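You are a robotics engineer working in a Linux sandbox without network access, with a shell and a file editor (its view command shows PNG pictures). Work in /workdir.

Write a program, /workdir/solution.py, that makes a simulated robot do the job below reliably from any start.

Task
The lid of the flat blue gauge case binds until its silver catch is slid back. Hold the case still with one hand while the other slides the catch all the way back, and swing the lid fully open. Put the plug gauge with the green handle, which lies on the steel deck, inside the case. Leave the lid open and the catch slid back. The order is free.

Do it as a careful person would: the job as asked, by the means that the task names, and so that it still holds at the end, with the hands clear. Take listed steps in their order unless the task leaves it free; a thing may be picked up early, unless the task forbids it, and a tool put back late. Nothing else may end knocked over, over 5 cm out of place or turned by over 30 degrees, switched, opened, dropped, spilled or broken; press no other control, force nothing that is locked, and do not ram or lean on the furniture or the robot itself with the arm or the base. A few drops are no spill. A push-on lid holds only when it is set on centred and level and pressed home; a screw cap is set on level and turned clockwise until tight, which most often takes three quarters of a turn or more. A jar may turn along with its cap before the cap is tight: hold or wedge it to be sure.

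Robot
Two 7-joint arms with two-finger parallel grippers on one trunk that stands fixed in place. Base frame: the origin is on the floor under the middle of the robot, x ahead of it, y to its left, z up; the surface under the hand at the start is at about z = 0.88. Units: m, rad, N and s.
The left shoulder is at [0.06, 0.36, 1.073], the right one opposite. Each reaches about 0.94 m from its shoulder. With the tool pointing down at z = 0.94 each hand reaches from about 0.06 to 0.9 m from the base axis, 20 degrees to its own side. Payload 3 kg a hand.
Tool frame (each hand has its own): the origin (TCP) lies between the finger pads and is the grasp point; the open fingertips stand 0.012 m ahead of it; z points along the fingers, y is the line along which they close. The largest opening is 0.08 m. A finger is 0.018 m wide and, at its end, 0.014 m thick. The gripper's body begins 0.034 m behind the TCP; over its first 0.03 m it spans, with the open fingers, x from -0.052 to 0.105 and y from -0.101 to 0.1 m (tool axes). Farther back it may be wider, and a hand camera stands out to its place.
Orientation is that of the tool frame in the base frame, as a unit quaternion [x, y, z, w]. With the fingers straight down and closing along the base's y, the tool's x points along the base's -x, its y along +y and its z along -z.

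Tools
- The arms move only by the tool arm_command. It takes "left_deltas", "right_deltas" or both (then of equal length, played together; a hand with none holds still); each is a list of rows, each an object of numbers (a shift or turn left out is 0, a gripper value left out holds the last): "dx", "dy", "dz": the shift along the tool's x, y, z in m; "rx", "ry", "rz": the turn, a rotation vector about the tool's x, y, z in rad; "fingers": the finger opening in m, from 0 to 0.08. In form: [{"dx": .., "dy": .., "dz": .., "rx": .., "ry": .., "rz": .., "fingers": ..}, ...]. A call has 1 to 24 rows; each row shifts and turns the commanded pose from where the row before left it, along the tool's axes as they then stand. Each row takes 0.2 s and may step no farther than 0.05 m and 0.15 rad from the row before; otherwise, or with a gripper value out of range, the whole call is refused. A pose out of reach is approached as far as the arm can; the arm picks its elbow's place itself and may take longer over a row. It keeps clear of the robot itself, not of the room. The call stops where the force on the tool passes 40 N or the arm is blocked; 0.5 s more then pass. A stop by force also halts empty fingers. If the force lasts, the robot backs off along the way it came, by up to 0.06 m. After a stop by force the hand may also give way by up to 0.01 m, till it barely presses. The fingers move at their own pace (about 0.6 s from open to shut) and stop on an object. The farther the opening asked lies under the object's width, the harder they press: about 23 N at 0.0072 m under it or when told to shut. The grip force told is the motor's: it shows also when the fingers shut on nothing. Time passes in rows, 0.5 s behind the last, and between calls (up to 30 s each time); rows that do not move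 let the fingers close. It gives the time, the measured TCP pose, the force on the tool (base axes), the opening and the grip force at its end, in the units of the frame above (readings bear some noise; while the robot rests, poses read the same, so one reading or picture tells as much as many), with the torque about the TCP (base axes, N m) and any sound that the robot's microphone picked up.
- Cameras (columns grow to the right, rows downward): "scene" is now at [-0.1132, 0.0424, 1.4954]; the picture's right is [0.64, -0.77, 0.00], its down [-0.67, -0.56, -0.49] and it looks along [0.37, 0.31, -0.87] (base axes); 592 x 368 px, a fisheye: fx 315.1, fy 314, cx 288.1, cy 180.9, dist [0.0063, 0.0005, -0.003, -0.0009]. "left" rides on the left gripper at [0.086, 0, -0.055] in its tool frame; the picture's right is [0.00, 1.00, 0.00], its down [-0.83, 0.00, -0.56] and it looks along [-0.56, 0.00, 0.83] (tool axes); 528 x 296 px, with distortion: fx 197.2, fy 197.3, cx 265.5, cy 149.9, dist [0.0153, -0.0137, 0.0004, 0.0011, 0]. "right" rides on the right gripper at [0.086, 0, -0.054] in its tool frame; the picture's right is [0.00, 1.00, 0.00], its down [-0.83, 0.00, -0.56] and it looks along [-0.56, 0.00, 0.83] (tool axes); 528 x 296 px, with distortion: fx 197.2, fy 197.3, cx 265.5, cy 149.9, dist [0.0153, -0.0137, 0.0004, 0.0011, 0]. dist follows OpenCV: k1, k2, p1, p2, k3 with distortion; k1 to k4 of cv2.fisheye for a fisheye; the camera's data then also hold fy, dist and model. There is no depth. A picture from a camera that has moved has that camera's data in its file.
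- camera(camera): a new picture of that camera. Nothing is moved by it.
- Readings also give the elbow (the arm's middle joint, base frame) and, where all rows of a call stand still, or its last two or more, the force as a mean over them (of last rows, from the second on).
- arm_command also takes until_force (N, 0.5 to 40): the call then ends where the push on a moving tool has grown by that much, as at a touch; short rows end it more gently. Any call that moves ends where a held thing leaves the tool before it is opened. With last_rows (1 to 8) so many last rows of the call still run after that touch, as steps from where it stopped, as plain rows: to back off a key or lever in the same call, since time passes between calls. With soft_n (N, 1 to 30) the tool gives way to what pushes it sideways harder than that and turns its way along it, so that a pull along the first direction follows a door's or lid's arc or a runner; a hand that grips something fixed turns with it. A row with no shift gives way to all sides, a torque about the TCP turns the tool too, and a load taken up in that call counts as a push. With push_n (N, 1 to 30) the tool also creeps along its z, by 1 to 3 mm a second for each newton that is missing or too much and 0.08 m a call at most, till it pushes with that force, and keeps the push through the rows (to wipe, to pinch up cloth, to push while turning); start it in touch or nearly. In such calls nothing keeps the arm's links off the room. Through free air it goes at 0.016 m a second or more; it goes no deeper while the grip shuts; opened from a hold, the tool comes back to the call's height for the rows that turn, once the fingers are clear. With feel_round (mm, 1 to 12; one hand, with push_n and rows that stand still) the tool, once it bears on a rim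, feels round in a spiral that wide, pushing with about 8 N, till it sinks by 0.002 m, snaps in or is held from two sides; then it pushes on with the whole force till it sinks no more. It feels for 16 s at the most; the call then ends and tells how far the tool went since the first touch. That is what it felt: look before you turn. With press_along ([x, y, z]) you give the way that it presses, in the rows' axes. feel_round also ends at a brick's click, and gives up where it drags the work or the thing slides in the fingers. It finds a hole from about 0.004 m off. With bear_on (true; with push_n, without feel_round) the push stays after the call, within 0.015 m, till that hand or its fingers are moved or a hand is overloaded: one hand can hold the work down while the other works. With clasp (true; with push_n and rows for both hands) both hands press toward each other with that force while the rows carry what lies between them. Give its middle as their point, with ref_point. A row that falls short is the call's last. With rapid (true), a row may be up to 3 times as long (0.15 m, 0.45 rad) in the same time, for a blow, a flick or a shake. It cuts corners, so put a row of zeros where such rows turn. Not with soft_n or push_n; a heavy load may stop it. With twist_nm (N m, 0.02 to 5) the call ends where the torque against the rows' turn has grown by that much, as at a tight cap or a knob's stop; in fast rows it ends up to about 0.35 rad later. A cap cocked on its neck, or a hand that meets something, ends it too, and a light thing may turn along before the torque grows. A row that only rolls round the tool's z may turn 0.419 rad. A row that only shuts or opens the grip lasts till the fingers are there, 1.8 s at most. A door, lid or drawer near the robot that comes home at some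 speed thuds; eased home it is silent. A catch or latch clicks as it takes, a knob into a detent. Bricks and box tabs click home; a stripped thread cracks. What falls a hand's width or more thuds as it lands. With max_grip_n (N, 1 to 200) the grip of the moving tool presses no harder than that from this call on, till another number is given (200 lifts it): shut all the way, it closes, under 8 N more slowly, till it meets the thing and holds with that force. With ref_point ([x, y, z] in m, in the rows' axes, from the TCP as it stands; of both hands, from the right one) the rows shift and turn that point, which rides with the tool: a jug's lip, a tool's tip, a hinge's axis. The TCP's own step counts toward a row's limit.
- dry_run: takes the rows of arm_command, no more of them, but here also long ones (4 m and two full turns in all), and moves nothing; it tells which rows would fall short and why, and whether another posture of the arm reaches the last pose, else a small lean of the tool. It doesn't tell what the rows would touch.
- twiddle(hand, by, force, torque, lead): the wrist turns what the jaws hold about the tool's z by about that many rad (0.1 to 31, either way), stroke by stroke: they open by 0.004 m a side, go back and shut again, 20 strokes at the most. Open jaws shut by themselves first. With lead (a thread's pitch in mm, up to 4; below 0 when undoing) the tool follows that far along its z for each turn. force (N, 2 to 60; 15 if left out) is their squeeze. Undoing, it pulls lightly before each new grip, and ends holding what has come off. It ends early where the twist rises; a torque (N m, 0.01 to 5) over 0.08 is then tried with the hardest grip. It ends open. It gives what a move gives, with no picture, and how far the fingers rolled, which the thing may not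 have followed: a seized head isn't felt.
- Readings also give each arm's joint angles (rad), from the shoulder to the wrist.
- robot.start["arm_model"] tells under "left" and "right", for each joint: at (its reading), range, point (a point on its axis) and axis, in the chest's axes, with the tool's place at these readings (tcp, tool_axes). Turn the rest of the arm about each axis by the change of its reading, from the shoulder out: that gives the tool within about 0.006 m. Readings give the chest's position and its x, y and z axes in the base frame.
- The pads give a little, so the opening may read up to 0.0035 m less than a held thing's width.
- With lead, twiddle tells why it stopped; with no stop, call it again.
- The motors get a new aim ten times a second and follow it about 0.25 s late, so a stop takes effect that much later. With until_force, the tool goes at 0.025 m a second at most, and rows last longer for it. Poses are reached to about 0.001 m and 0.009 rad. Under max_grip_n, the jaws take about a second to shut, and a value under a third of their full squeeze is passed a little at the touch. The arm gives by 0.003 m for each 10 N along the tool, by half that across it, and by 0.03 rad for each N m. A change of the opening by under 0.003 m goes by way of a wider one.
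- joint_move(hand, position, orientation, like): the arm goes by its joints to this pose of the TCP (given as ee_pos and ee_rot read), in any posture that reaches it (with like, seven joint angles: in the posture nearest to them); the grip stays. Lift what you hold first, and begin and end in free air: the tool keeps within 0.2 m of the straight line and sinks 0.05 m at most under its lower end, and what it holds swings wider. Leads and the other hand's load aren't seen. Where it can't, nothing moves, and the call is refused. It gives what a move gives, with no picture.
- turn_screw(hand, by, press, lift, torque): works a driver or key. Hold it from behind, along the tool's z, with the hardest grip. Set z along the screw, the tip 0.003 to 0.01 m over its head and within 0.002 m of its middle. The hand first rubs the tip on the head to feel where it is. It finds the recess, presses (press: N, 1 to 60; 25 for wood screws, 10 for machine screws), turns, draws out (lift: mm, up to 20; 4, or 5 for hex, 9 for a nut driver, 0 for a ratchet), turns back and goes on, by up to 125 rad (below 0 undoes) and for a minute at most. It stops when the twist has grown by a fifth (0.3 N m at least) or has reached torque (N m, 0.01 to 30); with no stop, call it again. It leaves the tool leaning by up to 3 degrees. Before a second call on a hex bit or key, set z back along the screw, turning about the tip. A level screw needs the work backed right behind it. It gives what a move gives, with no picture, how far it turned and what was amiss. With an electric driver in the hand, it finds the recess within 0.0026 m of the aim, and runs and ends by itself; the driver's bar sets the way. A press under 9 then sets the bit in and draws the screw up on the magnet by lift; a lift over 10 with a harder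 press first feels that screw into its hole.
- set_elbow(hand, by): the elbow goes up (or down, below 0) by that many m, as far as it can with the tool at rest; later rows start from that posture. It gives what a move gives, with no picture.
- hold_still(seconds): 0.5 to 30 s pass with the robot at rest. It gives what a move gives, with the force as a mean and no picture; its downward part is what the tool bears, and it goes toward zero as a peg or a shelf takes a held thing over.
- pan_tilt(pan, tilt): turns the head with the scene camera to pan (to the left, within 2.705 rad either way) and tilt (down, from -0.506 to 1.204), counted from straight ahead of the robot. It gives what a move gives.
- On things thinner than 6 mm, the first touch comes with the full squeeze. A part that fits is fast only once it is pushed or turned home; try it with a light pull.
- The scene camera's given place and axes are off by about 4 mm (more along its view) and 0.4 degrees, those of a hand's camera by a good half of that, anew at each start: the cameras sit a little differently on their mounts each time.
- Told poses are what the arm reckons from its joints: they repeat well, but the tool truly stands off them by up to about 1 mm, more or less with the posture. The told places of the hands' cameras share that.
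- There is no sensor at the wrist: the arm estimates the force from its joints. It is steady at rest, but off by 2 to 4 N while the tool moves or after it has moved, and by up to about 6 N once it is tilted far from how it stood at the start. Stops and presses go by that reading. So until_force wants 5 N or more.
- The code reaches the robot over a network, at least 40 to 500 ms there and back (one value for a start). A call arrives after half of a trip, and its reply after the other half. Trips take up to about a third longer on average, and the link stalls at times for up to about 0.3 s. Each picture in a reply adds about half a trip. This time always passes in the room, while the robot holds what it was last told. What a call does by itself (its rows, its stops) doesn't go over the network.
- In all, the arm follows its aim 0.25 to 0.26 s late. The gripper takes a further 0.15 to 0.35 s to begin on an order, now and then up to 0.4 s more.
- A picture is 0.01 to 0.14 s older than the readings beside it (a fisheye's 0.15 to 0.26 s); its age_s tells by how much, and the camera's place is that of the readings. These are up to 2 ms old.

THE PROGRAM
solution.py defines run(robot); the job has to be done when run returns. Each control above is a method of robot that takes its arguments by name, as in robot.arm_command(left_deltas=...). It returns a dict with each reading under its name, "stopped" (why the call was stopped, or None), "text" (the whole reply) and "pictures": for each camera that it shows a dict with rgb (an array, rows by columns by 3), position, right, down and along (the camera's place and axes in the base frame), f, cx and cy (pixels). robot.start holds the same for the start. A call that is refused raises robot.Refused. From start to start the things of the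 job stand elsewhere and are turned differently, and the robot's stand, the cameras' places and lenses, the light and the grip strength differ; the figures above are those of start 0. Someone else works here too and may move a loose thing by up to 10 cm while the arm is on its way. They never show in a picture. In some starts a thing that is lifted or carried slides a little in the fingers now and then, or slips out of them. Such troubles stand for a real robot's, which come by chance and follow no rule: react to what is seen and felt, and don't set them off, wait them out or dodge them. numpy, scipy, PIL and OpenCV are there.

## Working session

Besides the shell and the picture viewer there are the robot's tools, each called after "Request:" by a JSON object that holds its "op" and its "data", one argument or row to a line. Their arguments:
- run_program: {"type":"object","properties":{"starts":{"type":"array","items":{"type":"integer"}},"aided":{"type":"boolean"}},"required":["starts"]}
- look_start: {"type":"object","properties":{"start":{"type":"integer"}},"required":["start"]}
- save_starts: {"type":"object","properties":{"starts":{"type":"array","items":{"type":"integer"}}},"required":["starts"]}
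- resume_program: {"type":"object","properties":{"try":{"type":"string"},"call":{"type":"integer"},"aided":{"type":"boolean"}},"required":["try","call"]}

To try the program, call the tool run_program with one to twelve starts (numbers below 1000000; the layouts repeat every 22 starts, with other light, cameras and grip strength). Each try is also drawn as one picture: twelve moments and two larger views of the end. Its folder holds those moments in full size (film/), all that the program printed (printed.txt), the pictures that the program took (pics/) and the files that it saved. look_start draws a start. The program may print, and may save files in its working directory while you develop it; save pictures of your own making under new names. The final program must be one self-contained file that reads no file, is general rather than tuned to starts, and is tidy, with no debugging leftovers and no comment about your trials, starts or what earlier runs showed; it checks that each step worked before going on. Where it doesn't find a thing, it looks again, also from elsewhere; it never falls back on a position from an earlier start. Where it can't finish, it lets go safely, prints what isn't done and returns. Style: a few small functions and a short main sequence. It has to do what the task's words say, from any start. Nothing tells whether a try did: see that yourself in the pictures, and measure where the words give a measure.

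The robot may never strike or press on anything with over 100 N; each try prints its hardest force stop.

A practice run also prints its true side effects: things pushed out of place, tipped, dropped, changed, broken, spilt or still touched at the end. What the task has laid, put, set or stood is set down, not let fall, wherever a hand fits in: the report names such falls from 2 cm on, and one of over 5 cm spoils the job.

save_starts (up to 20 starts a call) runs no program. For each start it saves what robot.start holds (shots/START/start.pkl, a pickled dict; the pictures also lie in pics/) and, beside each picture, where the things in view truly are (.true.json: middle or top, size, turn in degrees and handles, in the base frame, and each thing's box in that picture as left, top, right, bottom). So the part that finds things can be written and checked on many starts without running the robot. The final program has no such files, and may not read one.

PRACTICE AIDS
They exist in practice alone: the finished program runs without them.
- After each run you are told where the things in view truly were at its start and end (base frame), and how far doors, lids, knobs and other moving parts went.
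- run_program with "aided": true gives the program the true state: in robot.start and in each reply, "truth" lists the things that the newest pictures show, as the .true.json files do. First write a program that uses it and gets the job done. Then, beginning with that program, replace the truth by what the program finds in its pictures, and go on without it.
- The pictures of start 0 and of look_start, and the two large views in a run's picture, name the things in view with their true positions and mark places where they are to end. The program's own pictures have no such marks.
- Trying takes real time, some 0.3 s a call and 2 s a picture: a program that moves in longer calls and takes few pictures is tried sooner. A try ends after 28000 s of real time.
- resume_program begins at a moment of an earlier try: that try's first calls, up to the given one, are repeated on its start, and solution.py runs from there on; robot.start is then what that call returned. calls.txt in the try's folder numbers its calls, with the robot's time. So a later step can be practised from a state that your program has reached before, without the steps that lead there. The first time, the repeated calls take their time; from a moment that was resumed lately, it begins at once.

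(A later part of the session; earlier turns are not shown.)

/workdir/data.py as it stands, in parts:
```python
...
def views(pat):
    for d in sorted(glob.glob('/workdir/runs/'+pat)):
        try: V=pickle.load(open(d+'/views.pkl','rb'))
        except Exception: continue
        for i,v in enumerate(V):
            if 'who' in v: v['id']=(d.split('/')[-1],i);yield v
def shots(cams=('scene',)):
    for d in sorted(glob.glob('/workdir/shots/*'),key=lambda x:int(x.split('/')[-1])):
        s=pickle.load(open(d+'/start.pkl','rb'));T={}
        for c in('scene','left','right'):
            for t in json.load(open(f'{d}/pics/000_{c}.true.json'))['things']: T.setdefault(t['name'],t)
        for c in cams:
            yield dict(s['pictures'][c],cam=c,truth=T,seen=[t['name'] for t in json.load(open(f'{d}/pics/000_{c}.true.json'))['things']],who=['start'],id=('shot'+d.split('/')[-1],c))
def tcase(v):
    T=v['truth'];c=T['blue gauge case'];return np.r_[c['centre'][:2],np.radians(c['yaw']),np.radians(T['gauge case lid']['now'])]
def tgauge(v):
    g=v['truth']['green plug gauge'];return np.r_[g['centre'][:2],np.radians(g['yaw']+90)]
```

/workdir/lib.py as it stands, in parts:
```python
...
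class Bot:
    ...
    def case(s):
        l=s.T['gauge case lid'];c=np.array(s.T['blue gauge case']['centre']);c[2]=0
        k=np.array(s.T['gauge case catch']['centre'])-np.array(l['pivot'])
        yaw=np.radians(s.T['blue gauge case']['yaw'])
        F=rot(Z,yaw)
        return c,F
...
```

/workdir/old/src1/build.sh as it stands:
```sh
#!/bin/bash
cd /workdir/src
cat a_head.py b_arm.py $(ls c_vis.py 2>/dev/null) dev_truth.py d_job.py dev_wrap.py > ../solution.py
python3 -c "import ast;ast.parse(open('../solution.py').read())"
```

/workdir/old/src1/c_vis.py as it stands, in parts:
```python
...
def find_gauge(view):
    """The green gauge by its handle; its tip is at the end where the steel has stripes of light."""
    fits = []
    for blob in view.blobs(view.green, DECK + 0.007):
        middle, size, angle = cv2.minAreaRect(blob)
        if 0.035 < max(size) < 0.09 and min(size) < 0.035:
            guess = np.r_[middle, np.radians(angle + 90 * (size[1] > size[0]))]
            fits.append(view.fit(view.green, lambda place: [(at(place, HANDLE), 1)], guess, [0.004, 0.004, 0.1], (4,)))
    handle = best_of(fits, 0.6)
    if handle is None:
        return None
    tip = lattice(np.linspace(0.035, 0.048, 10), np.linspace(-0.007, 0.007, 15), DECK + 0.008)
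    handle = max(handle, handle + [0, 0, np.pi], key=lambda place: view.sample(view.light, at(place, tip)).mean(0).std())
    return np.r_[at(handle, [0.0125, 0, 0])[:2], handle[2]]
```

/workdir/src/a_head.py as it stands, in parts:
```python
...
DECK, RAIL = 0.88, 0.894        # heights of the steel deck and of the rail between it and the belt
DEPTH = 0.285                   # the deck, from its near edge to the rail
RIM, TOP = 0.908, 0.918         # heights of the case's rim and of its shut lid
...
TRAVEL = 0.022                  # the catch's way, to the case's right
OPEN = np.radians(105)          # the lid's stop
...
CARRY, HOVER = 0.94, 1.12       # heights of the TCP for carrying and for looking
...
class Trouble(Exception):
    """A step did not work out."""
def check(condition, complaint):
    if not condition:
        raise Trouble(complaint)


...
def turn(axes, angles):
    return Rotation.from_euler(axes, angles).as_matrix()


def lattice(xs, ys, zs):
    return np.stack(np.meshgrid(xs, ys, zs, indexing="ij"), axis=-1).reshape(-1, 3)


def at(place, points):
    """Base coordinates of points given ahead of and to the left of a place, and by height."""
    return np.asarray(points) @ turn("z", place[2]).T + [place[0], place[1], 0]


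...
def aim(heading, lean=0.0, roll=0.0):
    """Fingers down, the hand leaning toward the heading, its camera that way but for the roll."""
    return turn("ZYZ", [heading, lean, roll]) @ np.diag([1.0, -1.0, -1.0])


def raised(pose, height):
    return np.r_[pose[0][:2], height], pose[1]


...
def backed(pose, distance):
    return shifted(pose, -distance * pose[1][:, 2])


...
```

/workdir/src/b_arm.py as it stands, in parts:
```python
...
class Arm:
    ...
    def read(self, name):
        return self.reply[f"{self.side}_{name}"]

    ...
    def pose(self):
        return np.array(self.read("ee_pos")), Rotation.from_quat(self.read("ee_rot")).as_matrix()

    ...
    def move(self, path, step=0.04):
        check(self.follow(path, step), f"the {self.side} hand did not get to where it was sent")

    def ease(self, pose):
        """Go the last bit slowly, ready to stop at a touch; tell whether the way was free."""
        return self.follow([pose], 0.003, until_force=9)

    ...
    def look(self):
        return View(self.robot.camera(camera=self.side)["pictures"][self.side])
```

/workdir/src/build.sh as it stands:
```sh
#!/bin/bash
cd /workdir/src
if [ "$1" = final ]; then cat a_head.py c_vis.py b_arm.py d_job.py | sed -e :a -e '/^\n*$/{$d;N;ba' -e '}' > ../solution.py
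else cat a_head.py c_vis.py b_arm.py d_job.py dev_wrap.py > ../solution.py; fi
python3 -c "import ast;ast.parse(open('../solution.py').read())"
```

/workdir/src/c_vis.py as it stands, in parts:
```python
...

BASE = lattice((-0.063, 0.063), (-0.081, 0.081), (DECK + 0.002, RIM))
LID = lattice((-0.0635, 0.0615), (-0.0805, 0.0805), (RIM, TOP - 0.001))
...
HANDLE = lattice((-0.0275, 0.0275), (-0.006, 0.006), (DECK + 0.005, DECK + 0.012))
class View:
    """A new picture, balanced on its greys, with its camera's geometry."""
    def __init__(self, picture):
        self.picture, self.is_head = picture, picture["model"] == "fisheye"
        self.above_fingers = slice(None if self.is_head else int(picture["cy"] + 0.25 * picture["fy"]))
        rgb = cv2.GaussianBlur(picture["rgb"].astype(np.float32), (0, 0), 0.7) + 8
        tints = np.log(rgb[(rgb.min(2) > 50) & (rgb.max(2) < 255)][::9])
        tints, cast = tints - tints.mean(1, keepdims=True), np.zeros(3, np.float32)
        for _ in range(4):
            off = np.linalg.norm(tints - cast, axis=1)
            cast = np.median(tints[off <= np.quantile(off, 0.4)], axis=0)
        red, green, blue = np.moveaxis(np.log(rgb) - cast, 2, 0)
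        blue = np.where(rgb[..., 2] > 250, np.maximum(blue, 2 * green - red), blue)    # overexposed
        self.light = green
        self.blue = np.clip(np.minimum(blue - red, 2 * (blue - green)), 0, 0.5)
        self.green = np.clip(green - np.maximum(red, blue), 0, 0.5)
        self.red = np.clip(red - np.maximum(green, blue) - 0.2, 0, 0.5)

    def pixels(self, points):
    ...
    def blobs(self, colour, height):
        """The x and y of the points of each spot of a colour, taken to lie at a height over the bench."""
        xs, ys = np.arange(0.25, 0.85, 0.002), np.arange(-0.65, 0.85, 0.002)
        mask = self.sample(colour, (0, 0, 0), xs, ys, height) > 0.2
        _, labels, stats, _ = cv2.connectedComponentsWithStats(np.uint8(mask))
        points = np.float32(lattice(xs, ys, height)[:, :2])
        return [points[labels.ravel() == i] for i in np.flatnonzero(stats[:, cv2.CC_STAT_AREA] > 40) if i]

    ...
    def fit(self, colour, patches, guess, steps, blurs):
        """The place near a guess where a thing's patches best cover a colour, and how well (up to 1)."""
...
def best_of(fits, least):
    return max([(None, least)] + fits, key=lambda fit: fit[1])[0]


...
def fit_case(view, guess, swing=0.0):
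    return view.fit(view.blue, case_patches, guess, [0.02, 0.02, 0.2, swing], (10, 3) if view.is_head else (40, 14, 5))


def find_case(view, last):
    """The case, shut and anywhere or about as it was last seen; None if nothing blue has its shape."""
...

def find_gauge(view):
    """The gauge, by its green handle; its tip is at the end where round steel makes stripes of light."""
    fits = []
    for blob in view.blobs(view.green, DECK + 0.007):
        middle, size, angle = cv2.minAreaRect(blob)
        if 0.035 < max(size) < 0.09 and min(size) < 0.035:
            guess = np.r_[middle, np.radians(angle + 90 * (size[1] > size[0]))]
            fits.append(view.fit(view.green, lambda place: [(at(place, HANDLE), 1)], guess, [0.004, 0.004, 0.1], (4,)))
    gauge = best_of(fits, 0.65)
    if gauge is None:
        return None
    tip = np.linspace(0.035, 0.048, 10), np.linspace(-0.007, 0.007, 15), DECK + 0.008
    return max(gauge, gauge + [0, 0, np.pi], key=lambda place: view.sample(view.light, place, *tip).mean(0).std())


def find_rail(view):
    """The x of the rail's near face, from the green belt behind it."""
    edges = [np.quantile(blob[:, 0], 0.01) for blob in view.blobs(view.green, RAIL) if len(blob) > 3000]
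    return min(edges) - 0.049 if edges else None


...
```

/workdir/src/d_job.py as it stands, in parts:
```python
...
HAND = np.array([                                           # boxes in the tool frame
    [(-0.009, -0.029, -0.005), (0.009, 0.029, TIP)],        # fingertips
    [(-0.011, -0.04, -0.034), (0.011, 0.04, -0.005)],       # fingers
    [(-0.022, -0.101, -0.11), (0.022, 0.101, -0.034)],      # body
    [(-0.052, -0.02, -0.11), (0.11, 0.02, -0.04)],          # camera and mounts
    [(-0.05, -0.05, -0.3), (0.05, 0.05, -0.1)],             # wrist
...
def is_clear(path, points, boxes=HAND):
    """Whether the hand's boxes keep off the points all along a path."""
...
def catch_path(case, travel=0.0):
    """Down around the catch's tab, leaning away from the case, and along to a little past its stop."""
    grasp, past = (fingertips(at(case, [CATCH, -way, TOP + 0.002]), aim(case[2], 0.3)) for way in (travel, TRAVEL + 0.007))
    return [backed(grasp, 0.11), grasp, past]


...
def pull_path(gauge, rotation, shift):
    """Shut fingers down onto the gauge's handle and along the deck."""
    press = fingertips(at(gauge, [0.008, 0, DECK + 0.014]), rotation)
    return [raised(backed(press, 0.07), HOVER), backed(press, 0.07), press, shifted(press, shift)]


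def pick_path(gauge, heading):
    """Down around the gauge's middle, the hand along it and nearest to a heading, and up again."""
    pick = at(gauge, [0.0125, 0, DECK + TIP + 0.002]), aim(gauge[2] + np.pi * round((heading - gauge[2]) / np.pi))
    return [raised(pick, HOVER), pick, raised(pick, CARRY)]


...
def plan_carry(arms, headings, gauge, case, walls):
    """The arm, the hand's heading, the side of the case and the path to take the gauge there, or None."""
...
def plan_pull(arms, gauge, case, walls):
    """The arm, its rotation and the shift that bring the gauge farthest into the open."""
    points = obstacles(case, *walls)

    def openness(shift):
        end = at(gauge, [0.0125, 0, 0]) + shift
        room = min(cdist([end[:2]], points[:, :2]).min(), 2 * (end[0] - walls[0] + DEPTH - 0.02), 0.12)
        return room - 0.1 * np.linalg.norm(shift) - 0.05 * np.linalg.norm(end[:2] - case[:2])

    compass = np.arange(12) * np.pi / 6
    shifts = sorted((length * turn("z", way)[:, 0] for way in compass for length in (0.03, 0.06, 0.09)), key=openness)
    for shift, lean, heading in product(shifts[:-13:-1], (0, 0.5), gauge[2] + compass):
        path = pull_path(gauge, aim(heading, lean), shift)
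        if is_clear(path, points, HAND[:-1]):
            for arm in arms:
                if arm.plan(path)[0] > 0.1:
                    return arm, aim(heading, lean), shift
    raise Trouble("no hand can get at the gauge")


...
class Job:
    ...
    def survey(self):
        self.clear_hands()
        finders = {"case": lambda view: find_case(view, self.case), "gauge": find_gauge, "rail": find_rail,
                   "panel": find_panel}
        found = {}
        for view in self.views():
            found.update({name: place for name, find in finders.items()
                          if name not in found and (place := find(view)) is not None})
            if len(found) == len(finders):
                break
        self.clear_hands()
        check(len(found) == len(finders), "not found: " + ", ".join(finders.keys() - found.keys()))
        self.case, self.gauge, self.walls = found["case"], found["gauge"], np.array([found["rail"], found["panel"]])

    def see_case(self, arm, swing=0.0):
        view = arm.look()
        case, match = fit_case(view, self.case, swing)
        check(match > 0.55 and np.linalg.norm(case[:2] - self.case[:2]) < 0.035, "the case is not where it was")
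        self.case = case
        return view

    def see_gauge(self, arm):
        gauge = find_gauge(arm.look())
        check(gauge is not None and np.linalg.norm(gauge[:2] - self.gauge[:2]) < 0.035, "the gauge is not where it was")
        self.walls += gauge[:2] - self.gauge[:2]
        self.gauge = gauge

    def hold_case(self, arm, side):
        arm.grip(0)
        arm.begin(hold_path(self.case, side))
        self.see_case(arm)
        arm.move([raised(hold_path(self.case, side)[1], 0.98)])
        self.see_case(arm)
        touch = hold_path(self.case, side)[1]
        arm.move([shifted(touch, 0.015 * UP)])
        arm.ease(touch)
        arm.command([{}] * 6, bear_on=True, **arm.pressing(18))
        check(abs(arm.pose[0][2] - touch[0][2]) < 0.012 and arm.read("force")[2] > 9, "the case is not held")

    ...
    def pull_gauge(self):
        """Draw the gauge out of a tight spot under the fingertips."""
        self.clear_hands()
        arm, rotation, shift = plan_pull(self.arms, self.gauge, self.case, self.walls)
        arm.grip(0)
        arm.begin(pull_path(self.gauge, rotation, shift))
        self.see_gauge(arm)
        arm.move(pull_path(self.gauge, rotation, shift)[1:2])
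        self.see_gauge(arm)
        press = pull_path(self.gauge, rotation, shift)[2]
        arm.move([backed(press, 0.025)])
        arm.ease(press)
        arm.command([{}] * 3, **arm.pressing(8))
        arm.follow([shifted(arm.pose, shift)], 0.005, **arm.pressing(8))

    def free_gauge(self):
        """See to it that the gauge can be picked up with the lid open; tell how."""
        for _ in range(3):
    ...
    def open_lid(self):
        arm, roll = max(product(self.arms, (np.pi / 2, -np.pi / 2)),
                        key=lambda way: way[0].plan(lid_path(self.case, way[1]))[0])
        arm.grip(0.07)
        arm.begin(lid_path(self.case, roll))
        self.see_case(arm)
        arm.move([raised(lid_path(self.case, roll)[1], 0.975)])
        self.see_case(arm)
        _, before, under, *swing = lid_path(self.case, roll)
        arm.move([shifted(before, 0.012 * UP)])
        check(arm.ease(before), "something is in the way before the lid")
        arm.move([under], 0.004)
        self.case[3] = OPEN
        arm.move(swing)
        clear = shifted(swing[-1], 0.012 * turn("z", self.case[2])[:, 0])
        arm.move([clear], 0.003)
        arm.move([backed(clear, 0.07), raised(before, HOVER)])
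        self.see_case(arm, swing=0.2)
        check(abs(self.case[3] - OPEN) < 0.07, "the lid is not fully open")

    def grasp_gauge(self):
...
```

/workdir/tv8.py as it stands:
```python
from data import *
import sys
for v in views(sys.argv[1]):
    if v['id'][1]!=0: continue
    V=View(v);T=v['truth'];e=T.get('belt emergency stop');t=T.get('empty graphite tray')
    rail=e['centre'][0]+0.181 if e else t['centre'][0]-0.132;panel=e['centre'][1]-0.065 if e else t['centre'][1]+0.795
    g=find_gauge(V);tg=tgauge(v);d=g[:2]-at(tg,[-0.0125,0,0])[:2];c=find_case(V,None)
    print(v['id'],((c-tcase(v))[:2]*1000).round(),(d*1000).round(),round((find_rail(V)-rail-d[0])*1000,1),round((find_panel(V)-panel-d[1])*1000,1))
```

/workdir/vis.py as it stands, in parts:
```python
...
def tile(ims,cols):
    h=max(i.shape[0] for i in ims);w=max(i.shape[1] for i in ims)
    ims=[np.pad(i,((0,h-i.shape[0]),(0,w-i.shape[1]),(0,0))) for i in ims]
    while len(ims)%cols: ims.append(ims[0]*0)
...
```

```bash
cd /workdir && cat > tv9.py <<'E'
from data import *
import data,sys,collections
rows=[v for p in ['018*','019*'] for v in views(p) if v['cam']!='scene' and 'blue gauge case' in v['seen'] and 'see_case' in v['who']]
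Vs=[View(v) for v in rows]
def key(v): return (v['who'][0], round(v['position'][2]*20)/20, 'open' if tcase(v)[3]>1 else 'shut')
for bottom,half in ((0.002,0.063),(0.005,0.063),(0.008,0.063),(0.011,0.063)):
    data.BASE=lattice((-half,half),(-0.081,0.081),(DECK+bottom,RIM))
    res=collections.defaultdict(list)
    for v,V in zip(rows,Vs):
        t=tcase(v)
        c,q=fit_case(V,t+[0.004,-0.003,0.02,0])
        e=(c[:2]-t[:2])@turn('z',t[2])[:2,:2]
        res[key(v)].append([*(1000*e),np.degrees(c[2]-t[2]),q])
    print('bottom',bottom)
    for k in sorted(res):
        r=np.array(res[k]);print('  ',k,len(r),'mean',r.mean(0).round(2),'sd',r.std(0).round(2),'max',np.abs(r[:,:3]).max(0).round(1),r[:,3].min().round(2))
E
time python3 tv9.py
```

```text
bottom 0.002
   ('open_lid', 1.0, 'shut') 14 mean [-1.13  0.32  0.06  0.94] sd [1.46 1.73 0.36 0.02] max [4.1 3.5 0.9] 0.89
   ('open_lid', 1.1, 'open') 12 mean [-8.85 -0.44 -0.16  0.95] sd [1.71 1.29 0.69 0.02] max [12.6  3.   1.3] 0.89
   ('open_lid', 1.1, 'shut') 14 mean [-0.64  0.59  0.12  0.96] sd [1.37 1.79 0.34 0.01] max [3.1 3.9 0.8] 0.92
   ('open_lid', 1.15, 'open') 14 mean [ 0.14  0.3  -0.01  0.87] sd [1.88 1.5  0.46 0.03] max [4.3 2.9 1. ] 0.83
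   ('slide_catch', 0.95, 'shut') 28 mean [-1.53  1.95 -0.11  0.75] sd [2.4  2.27 0.85 0.04] max [5.4 7.4 3.6] 0.69
   ('slide_catch', 1.0, 'shut') 34 mean [-1.05  0.67  0.06  0.82] sd [2.29 1.78 0.56 0.07] max [5.3 6.  1.5] 0.67
   ('slide_catch', 1.05, 'shut') 42 mean [-0.94  0.8   0.09  0.9 ] sd [1.97 1.53 0.51 0.03] max [4.6 3.8 1.2] 0.81
   ('stow_gauge', 1.0, 'open') 15 mean [0.58 0.06 0.19 0.8 ] sd [1.83 1.81 0.42 0.04] max [4.1 3.9 0.8] 0.69
   ('stow_gauge', 1.05, 'open') 4 mean [1.15 0.22 0.51 0.8 ] sd [2.16 3.01 0.23 0.02] max [4.2 4.2 0.8] 0.76
   ('stow_gauge', 1.1, 'open') 8 mean [-0.01  0.24  0.37  0.83] sd [1.77 1.75 0.42 0.02] max [2.8 3.5 0.8] 0.8
   ('stow_gauge', 1.15, 'open') 14 mean [ 0.54 -0.11 -0.03  0.86] sd [1.66 1.67 0.55 0.04] max [3.4 3.5 1. ] 0.81
   ('stow_gauge', 1.2, 'open') 3 mean [-1.29  0.72 -0.39  0.92] sd [1.82 1.08 0.33 0.02] max [2.7 1.5 0.8] 0.9
bottom 0.005
   ('open_lid', 1.0, 'shut') 14 mean [-0.31  0.39  0.1   0.94] sd [1.87 1.77 0.36 0.02] max [4.8 3.7 0.8] 0.87
   ('open_lid', 1.1, 'open') 12 mean [-8.81 -0.34 -0.1   0.95] sd [1.7  1.24 0.69 0.02] max [12.5  2.7  1.4] 0.89
   ('open_lid', 1.1, 'shut') 14 mean [-0.53  0.63  0.11  0.96] sd [1.32 1.8  0.32 0.01] max [3.  3.9 0.7] 0.92
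   ('open_lid', 1.15, 'open') 14 mean [ 0.17  0.35 -0.01  0.87] sd [1.82 1.51 0.44 0.03] max [4.  3.  0.9] 0.83
   ('slide_catch', 0.95, 'shut') 28 mean [1.43 1.92 0.04 0.73] sd [3.26 2.83 0.55 0.04] max [7.2 7.4 1.2] 0.66
   ('slide_catch', 1.0, 'shut') 34 mean [0.63 0.69 0.1  0.81] sd [2.5  2.03 0.63 0.07] max [6.1 7.  1.8] 0.66
   ('slide_catch', 1.05, 'shut') 42 mean [0.28 0.89 0.01 0.9 ] sd [2.01 1.55 0.52 0.03] max [5.  3.8 1.4] 0.82
   ('stow_gauge', 1.0, 'open') 15 mean [0.61 0.11 0.2  0.8 ] sd [1.84 1.82 0.39 0.04] max [4.1 3.9 0.8] 0.69
   ('stow_gauge', 1.05, 'open') 4 mean [1.13 0.21 0.49 0.8 ] sd [2.2  3.04 0.25 0.02] max [4.2 4.2 0.9] 0.76
   ('stow_gauge', 1.1, 'open') 8 mean [0.06 0.28 0.43 0.83] sd [1.76 1.79 0.43 0.02] max [2.9 3.6 0.9] 0.8
   ('stow_gauge', 1.15, 'open') 14 mean [ 0.54 -0.1  -0.03  0.86] sd [1.65 1.72 0.52 0.04] max [3.2 3.7 0.9] 0.81
   ('stow_gauge', 1.2, 'open') 3 mean [-1.29  0.7  -0.37  0.92] sd [1.77 1.1  0.36 0.02] max [2.8 1.5 0.8] 0.9
bottom 0.008
   ('open_lid', 1.0, 'shut') 14 mean [-0.12  0.44  0.1   0.94] sd [1.67 1.79 0.42 0.02] max [4.1 3.7 1. ] 0.87
   ('open_lid', 1.1, 'open') 12 mean [-8.84 -0.32 -0.12  0.95] sd [1.71 1.24 0.72 0.02] max [12.6  2.8  1.4] 0.89
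   ('open_lid', 1.1, 'shut') 14 mean [-0.42  0.72  0.05  0.96] sd [1.27 1.8  0.35 0.01] max [2.6 4.  0.7] 0.93
   ('open_lid', 1.15, 'open') 14 mean [0.18 0.35 0.01 0.87] sd [1.81 1.51 0.42 0.03] max [3.7 3.  0.9] 0.83
   ('slide_catch', 0.95, 'shut') 28 mean [ 4.68  1.96 -0.06  0.7 ] sd [5.06 3.14 0.55 0.04] max [11.2  7.4  1.2] 0.64
   ('slide_catch', 1.0, 'shut') 34 mean [2.31 1.36 0.03 0.79] sd [4.25 2.2  0.77 0.06] max [8.8 7.5 2.2] 0.65
   ('slide_catch', 1.05, 'shut') 42 mean [ 1.42  0.95 -0.04  0.9 ] sd [2.79 1.52 0.59 0.03] max [7.  3.6 1.5] 0.82
   ('stow_gauge', 1.0, 'open') 15 mean [0.63 0.12 0.19 0.8 ] sd [1.8  1.82 0.4  0.04] max [4.1 3.9 0.7] 0.69
   ('stow_gauge', 1.05, 'open') 4 mean [1.18 0.26 0.5  0.8 ] sd [2.19 2.94 0.27 0.02] max [4.1 4.1 0.9] 0.76
   ('stow_gauge', 1.1, 'open') 8 mean [-0.01  0.22  0.4   0.83] sd [1.78 1.78 0.44 0.02] max [2.7 3.6 0.9] 0.8
   ('stow_gauge', 1.15, 'open') 14 mean [ 0.51 -0.08 -0.03  0.86] sd [1.62 1.73 0.54 0.04] max [3.2 3.7 0.9] 0.81
   ('stow_gauge', 1.2, 'open') 3 mean [-1.37  0.64 -0.34  0.92] sd [1.74 1.12 0.29 0.02] max [2.9 1.5 0.7] 0.9
bottom 0.011
   ('open_lid', 1.0, 'shut') 14 mean [0.13 0.51 0.05 0.95] sd [1.76 1.82 0.35 0.02] max [4.6 3.8 0.8] 0.88
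   ('open_lid', 1.1, 'open') 12 mean [-8.81 -0.29 -0.1   0.95] sd [1.7  1.25 0.68 0.02] max [12.4  2.6  1.3] 0.89
   ('open_lid', 1.1, 'shut') 14 mean [-0.26  0.75  0.05  0.96] sd [1.26 1.77 0.37 0.01] max [2.6 3.9 0.7] 0.93
   ('open_lid', 1.15, 'open') 14 mean [ 0.23  0.37 -0.01  0.87] sd [1.73 1.52 0.44 0.03] max [3.5 3.  1. ] 0.83
   ('slide_catch', 0.95, 'shut') 28 mean [ 8.01  1.96 -0.08  0.68] sd [7.07 3.32 0.58 0.04] max [15.3  7.4  1.3] 0.61
   ('slide_catch', 1.0, 'shut') 34 mean [ 4.12  1.3  -0.02  0.78] sd [6.47 2.18 0.62 0.06] max [12.3  7.5  1.9] 0.65
   ('slide_catch', 1.05, 'shut') 42 mean [ 2.49  0.95 -0.14  0.9 ] sd [3.83 1.54 0.64 0.03] max [8.6 3.9 1.5] 0.82
   ('stow_gauge', 1.0, 'open') 15 mean [0.68 0.15 0.22 0.8 ] sd [1.79 1.82 0.38 0.04] max [4.1 4.  0.8] 0.69
   ('stow_gauge', 1.05, 'open') 4 mean [1.13 0.14 0.48 0.8 ] sd [2.21 3.02 0.2  0.02] max [4.2 4.2 0.8] 0.76
   ('stow_gauge', 1.1, 'open') 8 mean [0.06 0.29 0.4  0.83] sd [1.76 1.82 0.38 0.02] max [2.8 3.6 0.9] 0.8
   ('stow_gauge', 1.15, 'open') 14 mean [ 0.55 -0.08 -0.03  0.86] sd [1.64 1.74 0.55 0.04] max [3.2 3.7 1. ] 0.81
   ('stow_gauge', 1.2, 'open') 3 mean [-1.24  0.6  -0.4   0.92] sd [1.73 1.18 0.36 0.02] max [2.7 1.5 0.9] 0.9
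real	0m53.465s
user	0m52.431s
sys	0m1.208s
```

```bash
cd /workdir && cp -r src old/src2 && python3 - <<'E'
import re
p='/workdir/src/d_job.py';s=open(p).read()
def rep(a,b):
    global s
    assert s.count(a)==1,(s.count(a),a)
    s=s.replace(a,b)
rep("for way in (travel, TRAVEL + 0.007))","for way in (travel, TRAVEL + 0.006))")
rep("at(gauge, [0.008, 0, DECK + 0.014])","at(gauge, [0, 0, DECK + 0.014])")
rep('''    compass = np.arange(12) * np.pi / 6
    shifts = sorted((length * turn("z", way)[:, 0] for way in compass for length in (0.03, 0.06, 0.09)), key=openness)
    for shift, lean, heading in product(shifts[:-13:-1], (0, 0.5), gauge[2] + compass):
        path = pull_path(gauge, aim(heading, lean), shift)
        if is_clear(path, points, HAND[:-1]):
''','''    shifts = [length * turn("z", way * np.pi / 6)[:, 0] for way in range(12) for length in (0.03, 0.06, 0.09)]
    headings = gauge[2] + np.radians([90, 270, 60, 240, 120, 300, 0, 180])
    for shift, lean, heading in product(sorted(shifts, key=openness)[:-13:-1], (0, 0.5), headings):
        path = pull_path(gauge, aim(heading, lean), shift)
        if is_clear(path, points[points[:, 2] > RAIL], HAND[:-1]):
''')
rep('''        arm.move([backed(clear, 0.07), raised(before, HOVER)])
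        self.see_case(arm, swing=0.2)
        check(abs(self.case[3] - OPEN) < 0.07, "the lid is not fully open")
''','''        arm.move([backed(clear, 0.07)])
        self.see_case(arm, swing=0.2)
        check(abs(self.case[3] - OPEN) < 0.07, "the lid is not fully open")
        self.case[3] = OPEN
''')
rep('''        self.see_gauge(arm)
        arm.move([raised(pick_path(self.gauge, heading)[1], 1.0)])
        self.see_gauge(arm)
        plan = plan_carry([arm], [heading], self.gauge, self.case, self.walls)
        if plan:
            _, pick, *carry = plan[-1]
            arm.move([raised(pick, 0.92)])
        if not plan or not arm.ease(pick):
            self.pull_gauge()
            raise Trouble("the gauge lay in a tight spot")
''','''        for height in (CARRY, 0.92):
            self.see_gauge(arm)
            plan = plan_carry([arm], [heading], self.gauge, self.case, self.walls)
            if not plan:
                break
            _, pick, *carry = plan[-1]
            arm.move([raised(pick, arm.pose[0][2]), raised(pick, height)])
        if not plan or not arm.ease(pick):
            self.pull_gauge()
            raise Trouble("the gauge lay in a tight spot")
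''')
rep('''        self.see_case(arm)
        gauge = find_gauge(arm.look())
''','''        gauge = find_gauge(self.see_case(arm))
''')
rep("for _ in range(4):\n            try:","for _ in range(6):\n            try:")
open(p,'w').write(s)
E
cat > tv10.py <<'E'
from data import *
import data,sys,collections,re
src=open('/workdir/src/c_vis.py').read()
rows=list(shots())+[v for p in ['018*','019*'] for v in views(p) if v['cam']=='scene']
rows=[v for v in rows if 'green plug gauge' in v['seen']]
Vs=[View(v) for v in rows]
for blur in (4,3,2,1.5):
    good=[];bad=[]
    for v,V in zip(rows,Vs):
        t=tgauge(v);h=at(t,[-0.0125,0,0])[:2];qs=[]
        for blob in V.blobs(V.green,DECK+0.007):
            middle,size,angle=cv2.minAreaRect(blob)
            if 0.035<max(size)<0.09 and min(size)<0.035:
                g,q=V.fit(V.green,lambda p:[(at(p,HANDLE),1)],np.r_[middle,np.radians(angle+90*(size[1]>size[0]))],[0.004,0.004,0.1],(blur,))
                e=np.linalg.norm(g[:2]-h)
                if e<0.03: qs.append((q,e,abs((np.degrees(g[2]-t[2])+90)%180-90)))
                else: bad.append((round(q,2),v['id'],g[:2].round(2)))
        good.append((max(qs) if qs else (0,0,0))+(v['id'],))
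    good.sort(key=lambda x:x[0])
    print(blur,len(good),[(round(g[0],2),g[3]) for g in good[:10]],'ang',np.quantile([g[2] for g in good],[.5,.9,1]).round(1));print('   bad',sorted(bad,key=lambda x:-x[0])[:5])
E
python3 tv10.py
```

```text
4 109 [(0, ('018_start10', 20)), (0, ('018_start2', 20)), (0, ('018_start2', 22)), (0, ('018_start4', 20)), (0, ('018_start4', 22)), (0, ('018_start7', 23)), (0, ('018_start9', 18)), (np.float64(0.54), ('019_start1', 1)), (np.float64(0.54), ('019_start1', 0)), (np.float64(0.54), ('019_start1', 9))] ang [1.4 3.4 8.9]
   bad [(np.float64(0.63), ('018_start6', 14), array([ 0.83, -0.25])), (np.float64(0.62), ('018_start6', 23), array([ 0.83, -0.25])), (np.float64(0.61), ('shot18', 'scene'), array([0.68, 0.16])), (np.float64(0.55), ('shot26', 'scene'), array([0.84, 0.8 ])), (np.float64(0.55), ('shot27', 'scene'), array([0.84, 0.85]))]
3 109 [(0, ('018_start10', 20)), (0, ('018_start2', 20)), (0, ('018_start2', 22)), (0, ('018_start4', 20)), (0, ('018_start4', 22)), (0, ('018_start7', 23)), (0, ('018_start9', 18)), (np.float64(0.62), ('018_start12', 23)), (np.float64(0.63), ('018_start15', 23)), (np.float64(0.65), ('018_start6', 23))] ang [1.4 3.8 6.6]
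   bad [(np.float64(0.72), ('shot18', 'scene'), array([0.68, 0.16])), (np.float64(0.58), ('018_start6', 23), array([ 0.82, -0.25])), (np.float64(0.57), ('018_start6', 14), array([ 0.82, -0.25])), (np.float64(0.56), ('shot27', 'scene'), array([0.83, 0.85])), (np.float64(0.55), ('shot26', 'scene'), array([0.84, 0.81]))]
2 109 [(0, ('018_start10', 20)), (0, ('018_start2', 20)), (0, ('018_start2', 22)), (0, ('018_start4', 20)), (0, ('018_start4', 22)), (0, ('018_start7', 23)), (0, ('018_start9', 18)), (np.float64(0.6), ('018_start12', 23)), (np.float64(0.61), ('018_start15', 23)), (np.float64(0.61), ('018_start6', 23))] ang [1.9 4.8 5.8]
   bad [(np.float64(0.84), ('shot18', 'scene'), array([0.68, 0.16])), (np.float64(0.56), ('shot26', 'scene'), array([0.84, 0.8 ])), (np.float64(0.55), ('018_start6', 14), array([ 0.82, -0.25])), (np.float64(0.54), ('shot27', 'scene'), array([0.83, 0.85])), (np.float64(0.53), ('018_start2', 22), array([0.84, 0.81]))]
1.5 109 [(0, ('018_start10', 20)), (0, ('018_start2', 20)), (0, ('018_start2', 22)), (0, ('018_start4', 20)), (0, ('018_start4', 22)), (0, ('018_start7', 23)), (0, ('018_start9', 18)), (np.float64(0.56), ('018_start12', 23)), (np.float64(0.57), ('018_start15', 23)), (np.float64(0.58), ('018_start6', 23))] ang [2.1 4.9 7.6]
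   bad [(np.float64(0.86), ('shot18', 'scene'), array([0.68, 0.16])), (np.float64(0.6), ('shot26', 'scene'), array([0.84, 0.81])), (np.float64(0.56), ('018_start2', 22), array([0.84, 0.81])), (np.float64(0.55), ('018_start2', 9), array([0.84, 0.81])), (np.float64(0.55), ('018_start2', 20), array([0.84, 0.81]))]
```

```bash
cd /workdir && python3 - <<'E'
p='/workdir/src/c_vis.py';s=open(p).read()
def rep(a,b):
    global s
    assert s.count(a)==1,(s.count(a),a)
    s=s.replace(a,b)
rep('''    fits = []
    for blob in view.blobs(view.green, DECK + 0.007):
        middle, size, angle = cv2.minAreaRect(blob)
        if 0.035 < max(size) < 0.09 and min(size) < 0.035:''','''    fits, rail = [], find_rail(view) or np.inf
    for blob in view.blobs(view.green, DECK + 0.007):
        middle, size, angle = cv2.minAreaRect(blob)
        if 0.035 < max(size) < 0.09 and min(size) < 0.035 and middle[0] < rail + 0.03:''')
rep("[0.004, 0.004, 0.1], (4,)))","[0.004, 0.004, 0.1], (3,)))")
rep("best_of(fits, 0.65)","best_of(fits, 0.6)")
rep("(DECK + 0.002, RIM))","(DECK + 0.003, RIM))")
open(p,'w').write(s)
E
cat > tv11.py <<'E'
from data import *
import sys,collections
rows=list(shots(('scene','left','right')))+[v for p in sys.argv[1:] for v in views(p)]
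res=collections.defaultdict(list)
for v in rows:
    if 'green plug gauge' not in v['truth']: continue
    V=View(v);g=find_gauge(V);t=tgauge(v);h=at(t,[-0.0125,0,0])[:2]
    seen='green plug gauge' in v['seen']
    if g is None:
        if seen and (v['cam']=='scene' or 'see_gauge' in v['who']): print('miss',v['id'],v['who'])
        continue
    e=np.linalg.norm(g[:2]-h);a=np.degrees(g[2]-t[2])
    if e>0.025: print('false',v['id'],v['who'],g,h,seen);continue
    res[(v['cam']=='scene',v['who'][0],'see_gauge' in v['who'])].append([1000*e,abs((a+90)%180-90),abs((a+180)%360-180)>90])
for k,r in res.items():
    r=np.array(r);print(k,len(r),r.mean(0).round(2),r.max(0).round(1))
E
python3 tv11.py '018*' '019*'
```

```text
false ('018_start10', 4) ['slide_catch', 'see_case', 'look'] [0.263 0.192 2.795] [0.529 0.184] True
miss ('018_start10', 20) ['survey']
miss ('018_start11', 16) ['stow_gauge', 'see_gauge', 'look']
miss ('018_start2', 20) ['survey']
miss ('018_start2', 21) ['stow_gauge', 'see_gauge', 'look']
miss ('018_start2', 22) ['survey']
miss ('018_start4', 20) ['survey']
miss ('018_start4', 21) ['stow_gauge', 'see_gauge', 'look']
miss ('018_start4', 22) ['survey']
false ('018_start6', 3) ['slide_catch', 'see_case', 'look'] [0.782 0.016 6.281] [0.522 0.096] True
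false ('018_start6', 8) ['slide_catch', 'see_case', 'look'] [0.781 0.016 6.283] [0.522 0.096] True
miss ('018_start7', 15) ['stow_gauge', 'see_gauge', 'look']
miss ('018_start7', 23) ['survey']
miss ('018_start9', 18) ['survey']
miss ('019_start1', 13) ['free_gauge', 'pull_gauge', 'see_gauge']
miss ('019_start8', 7) ['free_gauge', 'pull_gauge', 'see_gauge']
miss ('019_start8', 16) ['stow_gauge', 'grasp_gauge', 'see_gauge']
miss ('019_start8', 21) ['stow_gauge', 'grasp_gauge', 'see_gauge']
(True, 'start', False) 40 [8.04 1.43 0.05] [17.5  4.7  1. ]
(False, 'start', False) 56 [3.69 0.91 0.18] [11.8  3.6  1. ]
(True, 'survey', False) 60 [10.29  2.01  0.1 ] [24.8  6.6  1. ]
(False, 'stow_gauge', True) 31 [2.75 0.7  0.  ] [7.2 3.7 0. ]
(False, 'stow_gauge', False) 22 [3.92 0.92 0.09] [10.8  2.7  1. ]
(False, 'slide_catch', False) 11 [3.15 1.11 0.36] [7.2 2.  1. ]
(False, 'open_lid', False) 1 [0.99 0.29 0.  ] [1.  0.3 0. ]
(False, 'survey', False) 2 [1.36 0.59 0.  ] [1.6 0.6 0. ]
(False, 'free_gauge', True) 2 [1.79 0.16 0.  ] [2.3 0.2 0. ]
(True, 'free_gauge', False) 2 [9.12 3.   0.  ] [12.   3.9  0. ]
```

```bash
cd /workdir && cat > tm.py <<'E'
from data import *
import sys
want=[('018_start11',16),('018_start2',21),('018_start4',21),('018_start7',15),('019_start1',13),('019_start8',7),('019_start8',16),('019_start8',21),('018_start9',18)]
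ims=[]
for w in want:
    v=[x for x in views(w[0]) if x['id']==w][0];V=View(v)
    im=v['rgb'][:,:,::-1].copy();t=tgauge(v)
    p=V.pixels(at(t,[[0,0,0.888]]))[0];cv2.circle(im,tuple(int(x) for x in p),25,(0,0,255),1)
    qs=[]
    for blob in V.blobs(V.green,DECK+0.007):
        m,sz,a=cv2.minAreaRect(blob)
        g,q=V.fit(V.green,lambda p:[(at(p,HANDLE),1)],np.r_[m,np.radians(a+90*(sz[1]>sz[0]))],[0.004,0.004,0.1],(3,))
        qs.append((np.round(m,3),np.round(sz,3),round(q,2),len(blob)))
    print(w,v['truth']['green plug gauge']['centre'],np.round(v['position'],3),find_rail(V),qs)
    cv2.putText(im,str(w),(5,15),0,0.5,(0,255,255),1);ims.append(im)
cv2.imwrite('pics/m.png',tile(ims,3))
E
python3 tm.py
```

```text
('018_start11', 16) [0.47, 0.226, 0.887] [0.45  0.141 0.995] 0.201 [(array([0.319, 0.443]), array([0.142, 0.138]), 0.0, 3603), (array([0.467, 0.217]), array([0.066, 0.014]), np.float64(0.98), 228), (array([0.802, 0.325]), array([0.116, 0.09 ]), 0.0, 1700)]
('018_start2', 21) [0.363, 0.509, 0.006] [0.415 0.591 1.156] None []
('018_start4', 21) [0.287, 0.565, 0.006] [0.416 0.592 1.155] None []
('018_start7', 15) [0.633, 0.187, 0.887] [0.591 0.112 1.156] 0.20700002 [(array([0.327, 0.724]), array([0.248, 0.154]), 0.0, 8962), (array([0.638, 0.199]), array([0.056, 0.013]), np.float64(0.94), 173), (array([0.791, 0.323]), array([0.726, 0.114]), np.float64(-0.08), 17628), (array([0.819, 0.826]), array([0.044, 0.038]), 0.0, 336)]
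('019_start1', 13) [0.619, 0.474, 0.887] [0.702 0.496 1.031] 0.201 [(array([0.289, 0.734]), array([0.228, 0.078]), 0.0, 2575), (array([0.298, 0.584]), array([0.031, 0.066]), 0.0, 341), (array([0.615, 0.488]), array([0.017, 0.058]), np.float64(0.98), 247), (array([0.709, 0.375]), array([0.178, 0.058]), np.float64(0.16), 1440), (array([0.689, 0.567]), array([0.028, 0.176]), np.float64(0.58), 671)]
('019_start8', 7) [0.608, 0.166, 0.887] [0.703 0.164 1.174] 0.201 [(array([0.299, 0.769]), array([0.098, 0.158]), 0.0, 3610), (array([0.613, 0.178]), array([0.056, 0.013]), np.float64(0.93), 186), (array([0.717, 0.391]), array([0.076, 0.318]), np.float64(0.24), 3352), (array([0.693, 0.044]), array([0.022, 0.076]), np.float64(0.55), 355)]
('019_start8', 16) [0.563, 0.091, 0.886] [0.513 0.026 1.174] 0.227 [(array([0.312, 0.713]), array([0.27 , 0.088]), 0.0, 5850), (array([0.57 , 0.102]), array([0.057, 0.013]), np.float64(0.96), 187), (array([0.766, 0.367]), array([0.726, 0.164]), 0.0, 19819)]
('019_start8', 21) [0.56, 0.138, 0.886] [0.555 0.052 1.055] 0.201 [(array([0.305, 0.47 ]), array([0.128, 0.11 ]), 0.0, 2882), (array([0.56 , 0.152]), array([0.056, 0.012]), np.float64(0.96), 185), (array([0.766, 0.278]), array([0.485, 0.165]), 0.0, 13204), (array([0.694, 0.486]), array([0.016, 0.072]), 0.0, 256)]
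('018_start9', 18) [0.386, -0.165, 0.006] [-0.085  0.008  1.511] 0.62899995 [(array([ 0.761, -0.467]), array([0.366, 0.154]), np.float64(0.16), 12693), (array([0.76 , 0.329]), array([0.73 , 0.152]), np.float64(0.29), 26644), (array([0.795, 0.827]), array([0.042, 0.106]), np.float64(0.5), 994)]
```

View /workdir/pics/m.png

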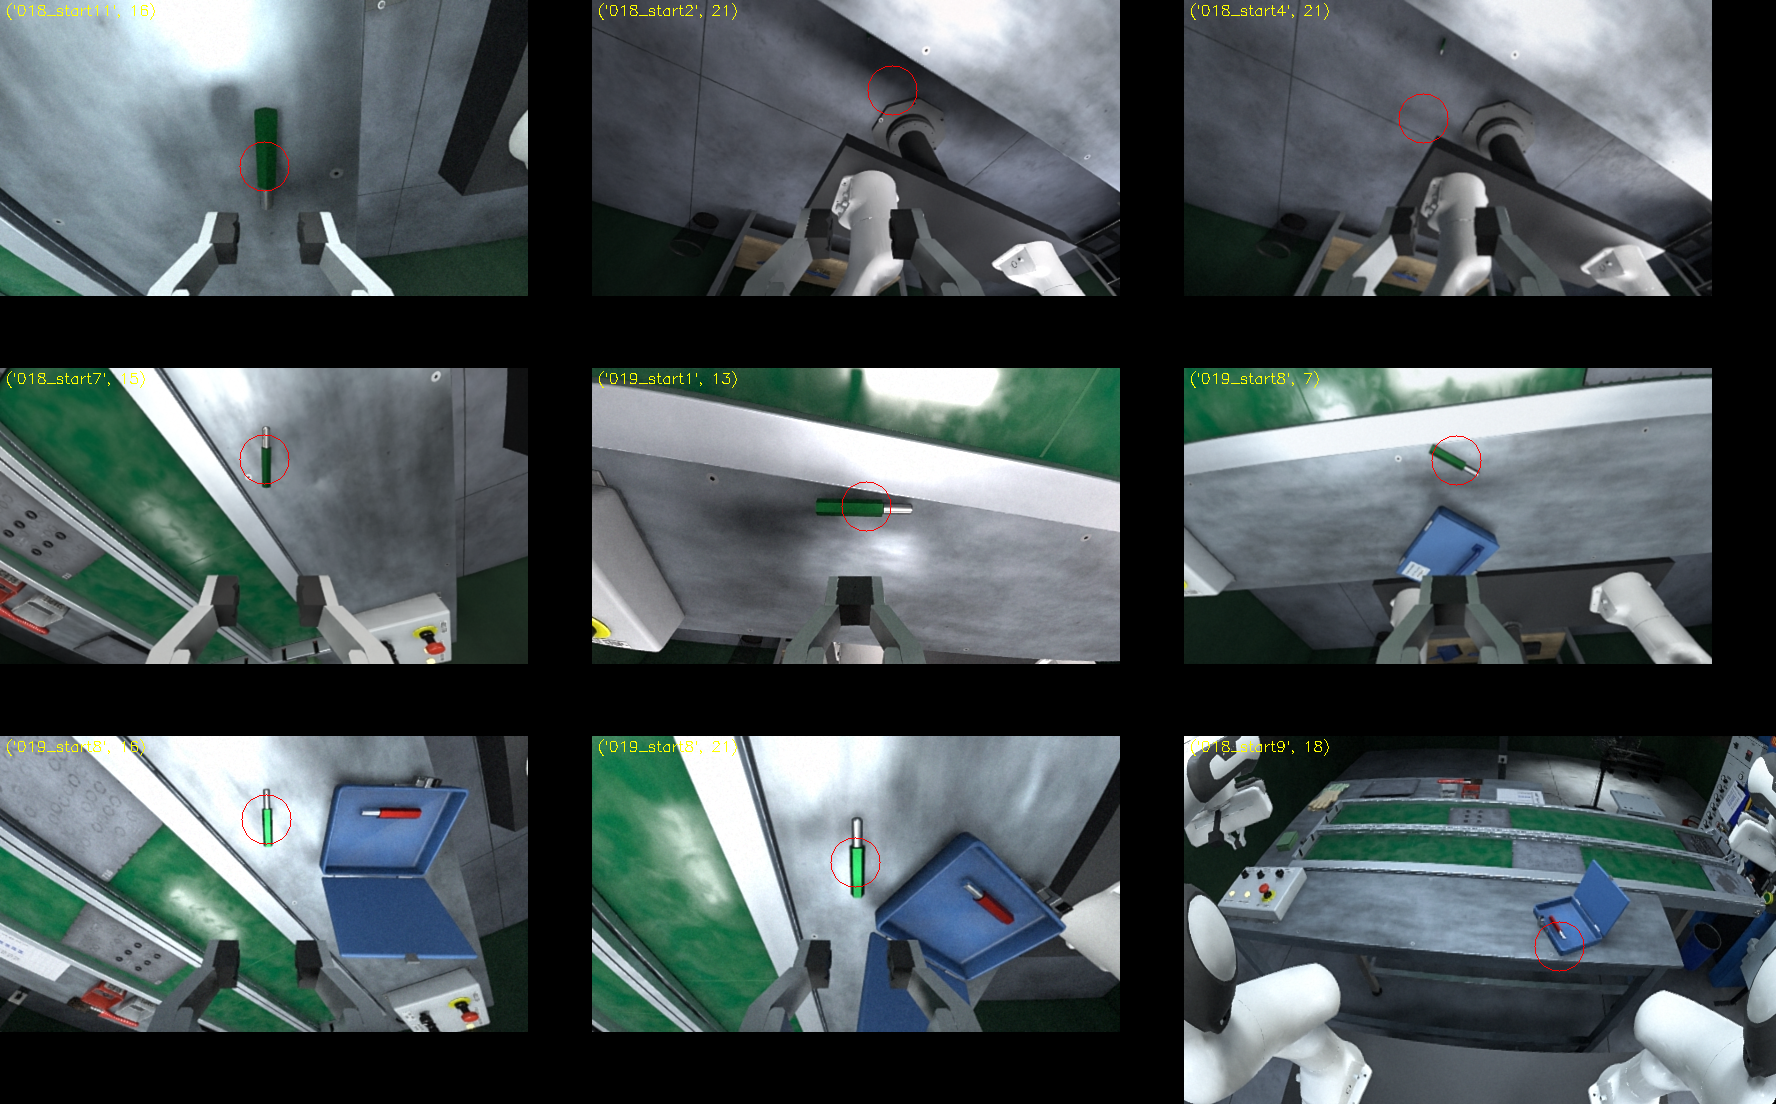

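```bash
cd /workdir && python3 - <<'E'
def edit(p,pairs):
    s=open(p).read()
    for a,b in pairs:
        assert s.count(a)==1,(s.count(a),a)
        s=s.replace(a,b)
    open(p,'w').write(s)
edit('/workdir/src/c_vis.py',[
('''def find_gauge(view):
    """The gauge, by its green handle; its tip is at the end where round steel makes stripes of light."""
    fits, rail = [], find_rail(view) or np.inf''','''def find_gauge(view, rail):
    """The gauge on the deck, by its green handle; its tip is where round steel makes stripes of light."""
    fits = []'''),
("middle[0] < rail + 0.03:","-0.02 < rail - middle[0] < DEPTH + 0.02:"),
('''    edges = [np.quantile(blob[:, 0], 0.01) for blob in view.blobs(view.green, RAIL) if len(blob) > 3000]
    return min(edges) - 0.049 if edges else None''','''    edges = [np.quantile(blob[:, 0], 0.01) for blob in view.blobs(view.green, RAIL) if len(blob) > 3000]
    return min((edge - 0.049 for edge in edges if edge > 0.5), default=None)'''),
])
edit('/workdir/src/d_job.py',[
('''        finders = {"case": lambda view: find_case(view, self.case), "gauge": find_gauge, "rail": find_rail,
                   "panel": find_panel}
        found = {}
        for view in self.views():
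            found.update({name: place for name, find in finders.items()
                          if name not in found and (place := find(view)) is not None})
''','''        found = {}
        finders = {"rail": find_rail, "panel": find_panel, "case": lambda view: find_case(view, self.case),
                   "gauge": lambda view: find_gauge(view, found.get("rail", np.inf))}
        for view in self.views():
            for name, find in finders.items():
                if name not in found and (place := find(view)) is not None:
                    found[name] = place
'''),
("gauge = find_gauge(arm.look())","gauge = find_gauge(arm.look(), self.walls[0])"),
("gauge = find_gauge(self.see_case(arm))","gauge = find_gauge(self.see_case(arm), self.walls[0])"),
])
E
cat >> data.py <<'E'
def trail(v):
    T=v['truth'];e=T.get('belt emergency stop');t=T.get('empty graphite tray')
    return e['centre'][0]+0.181 if e else t['centre'][0]-0.132 if t else 0.65
E
sed -i 's/g=find_gauge(V);/g=find_gauge(V,trail(v));/' tv11.py tv8.py
python3 tv11.py '018*' '019*'; python3 - <<'E'
from data import *
print(sorted(round(trail(v),3) for v in shots()))
print([round(1000*(find_rail(View(v))-trail(v))) if find_rail(View(v)) else None for v in shots()])
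E
```

```text
miss ('018_start10', 20) ['survey']
miss ('018_start2', 20) ['survey']
miss ('018_start2', 21) ['stow_gauge', 'see_gauge', 'look']
miss ('018_start2', 22) ['survey']
miss ('018_start4', 20) ['survey']
miss ('018_start4', 21) ['stow_gauge', 'see_gauge', 'look']
miss ('018_start4', 22) ['survey']
miss ('018_start7', 23) ['survey']
miss ('018_start9', 18) ['survey']
false ('019_start1', 6) ['slide_catch', 'see_case'] [ 0.483 -0.621  3.282] [0.617 0.486] True
false ('019_start1', 7) ['slide_catch', 'see_case'] [ 0.477 -0.624  3.448] [0.617 0.486] True
(True, 'start', False) 40 [8.04 1.43 0.05] [17.5  4.7  1. ]
(False, 'start', False) 56 [3.69 0.91 0.18] [11.8  3.6  1. ]
(True, 'survey', False) 60 [10.29  2.01  0.1 ] [24.8  6.6  1. ]
(False, 'open_lid', False) 5 [2.54 1.04 0.  ] [4.4 1.6 0. ]
(False, 'stow_gauge', True) 35 [2.58 0.66 0.  ] [7.2 3.7 0. ]
(False, 'stow_gauge', False) 24 [3.83 0.87 0.08] [10.8  2.7  1. ]
(False, 'slide_catch', False) 17 [3.84 1.81 0.29] [8.6 5.4 1. ]
(False, 'survey', False) 2 [1.36 0.59 0.  ] [1.6 0.6 0. ]
(False, 'free_gauge', True) 4 [2.01 0.11 0.  ] [2.3 0.2 0. ]
(True, 'free_gauge', False) 2 [9.12 3.   0.  ] [12.   3.9  0. ]
[0.586, 0.586, 0.586, 0.586, 0.586, 0.586, 0.586, 0.586, 0.586, 0.586, 0.636, 0.636, 0.636, 0.636, 0.636, 0.636, 0.636, 0.636, 0.636, 0.636, 0.636, 0.636, 0.65, 0.65, 0.65, 0.65, 0.65, 0.65, 0.65, 0.65, 0.65, 0.65, 0.65, 0.65, 0.65, 0.686, 0.686, 0.686, 0.686, 0.686]
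[-1, 5, 41, 13, -1, 15, 9, 45, 3, -19, 5, -11, -21, 33, 1, 5, -1, -1, 11, 3, -9, -7, -1, 1, 29, 5, 51, 5, 27, 29, -5, 5, -1, 39, 11, 35, -9, -9, 9, 1]
```

```bash
cd /workdir && src/build.sh
```

```text
(no output)
```

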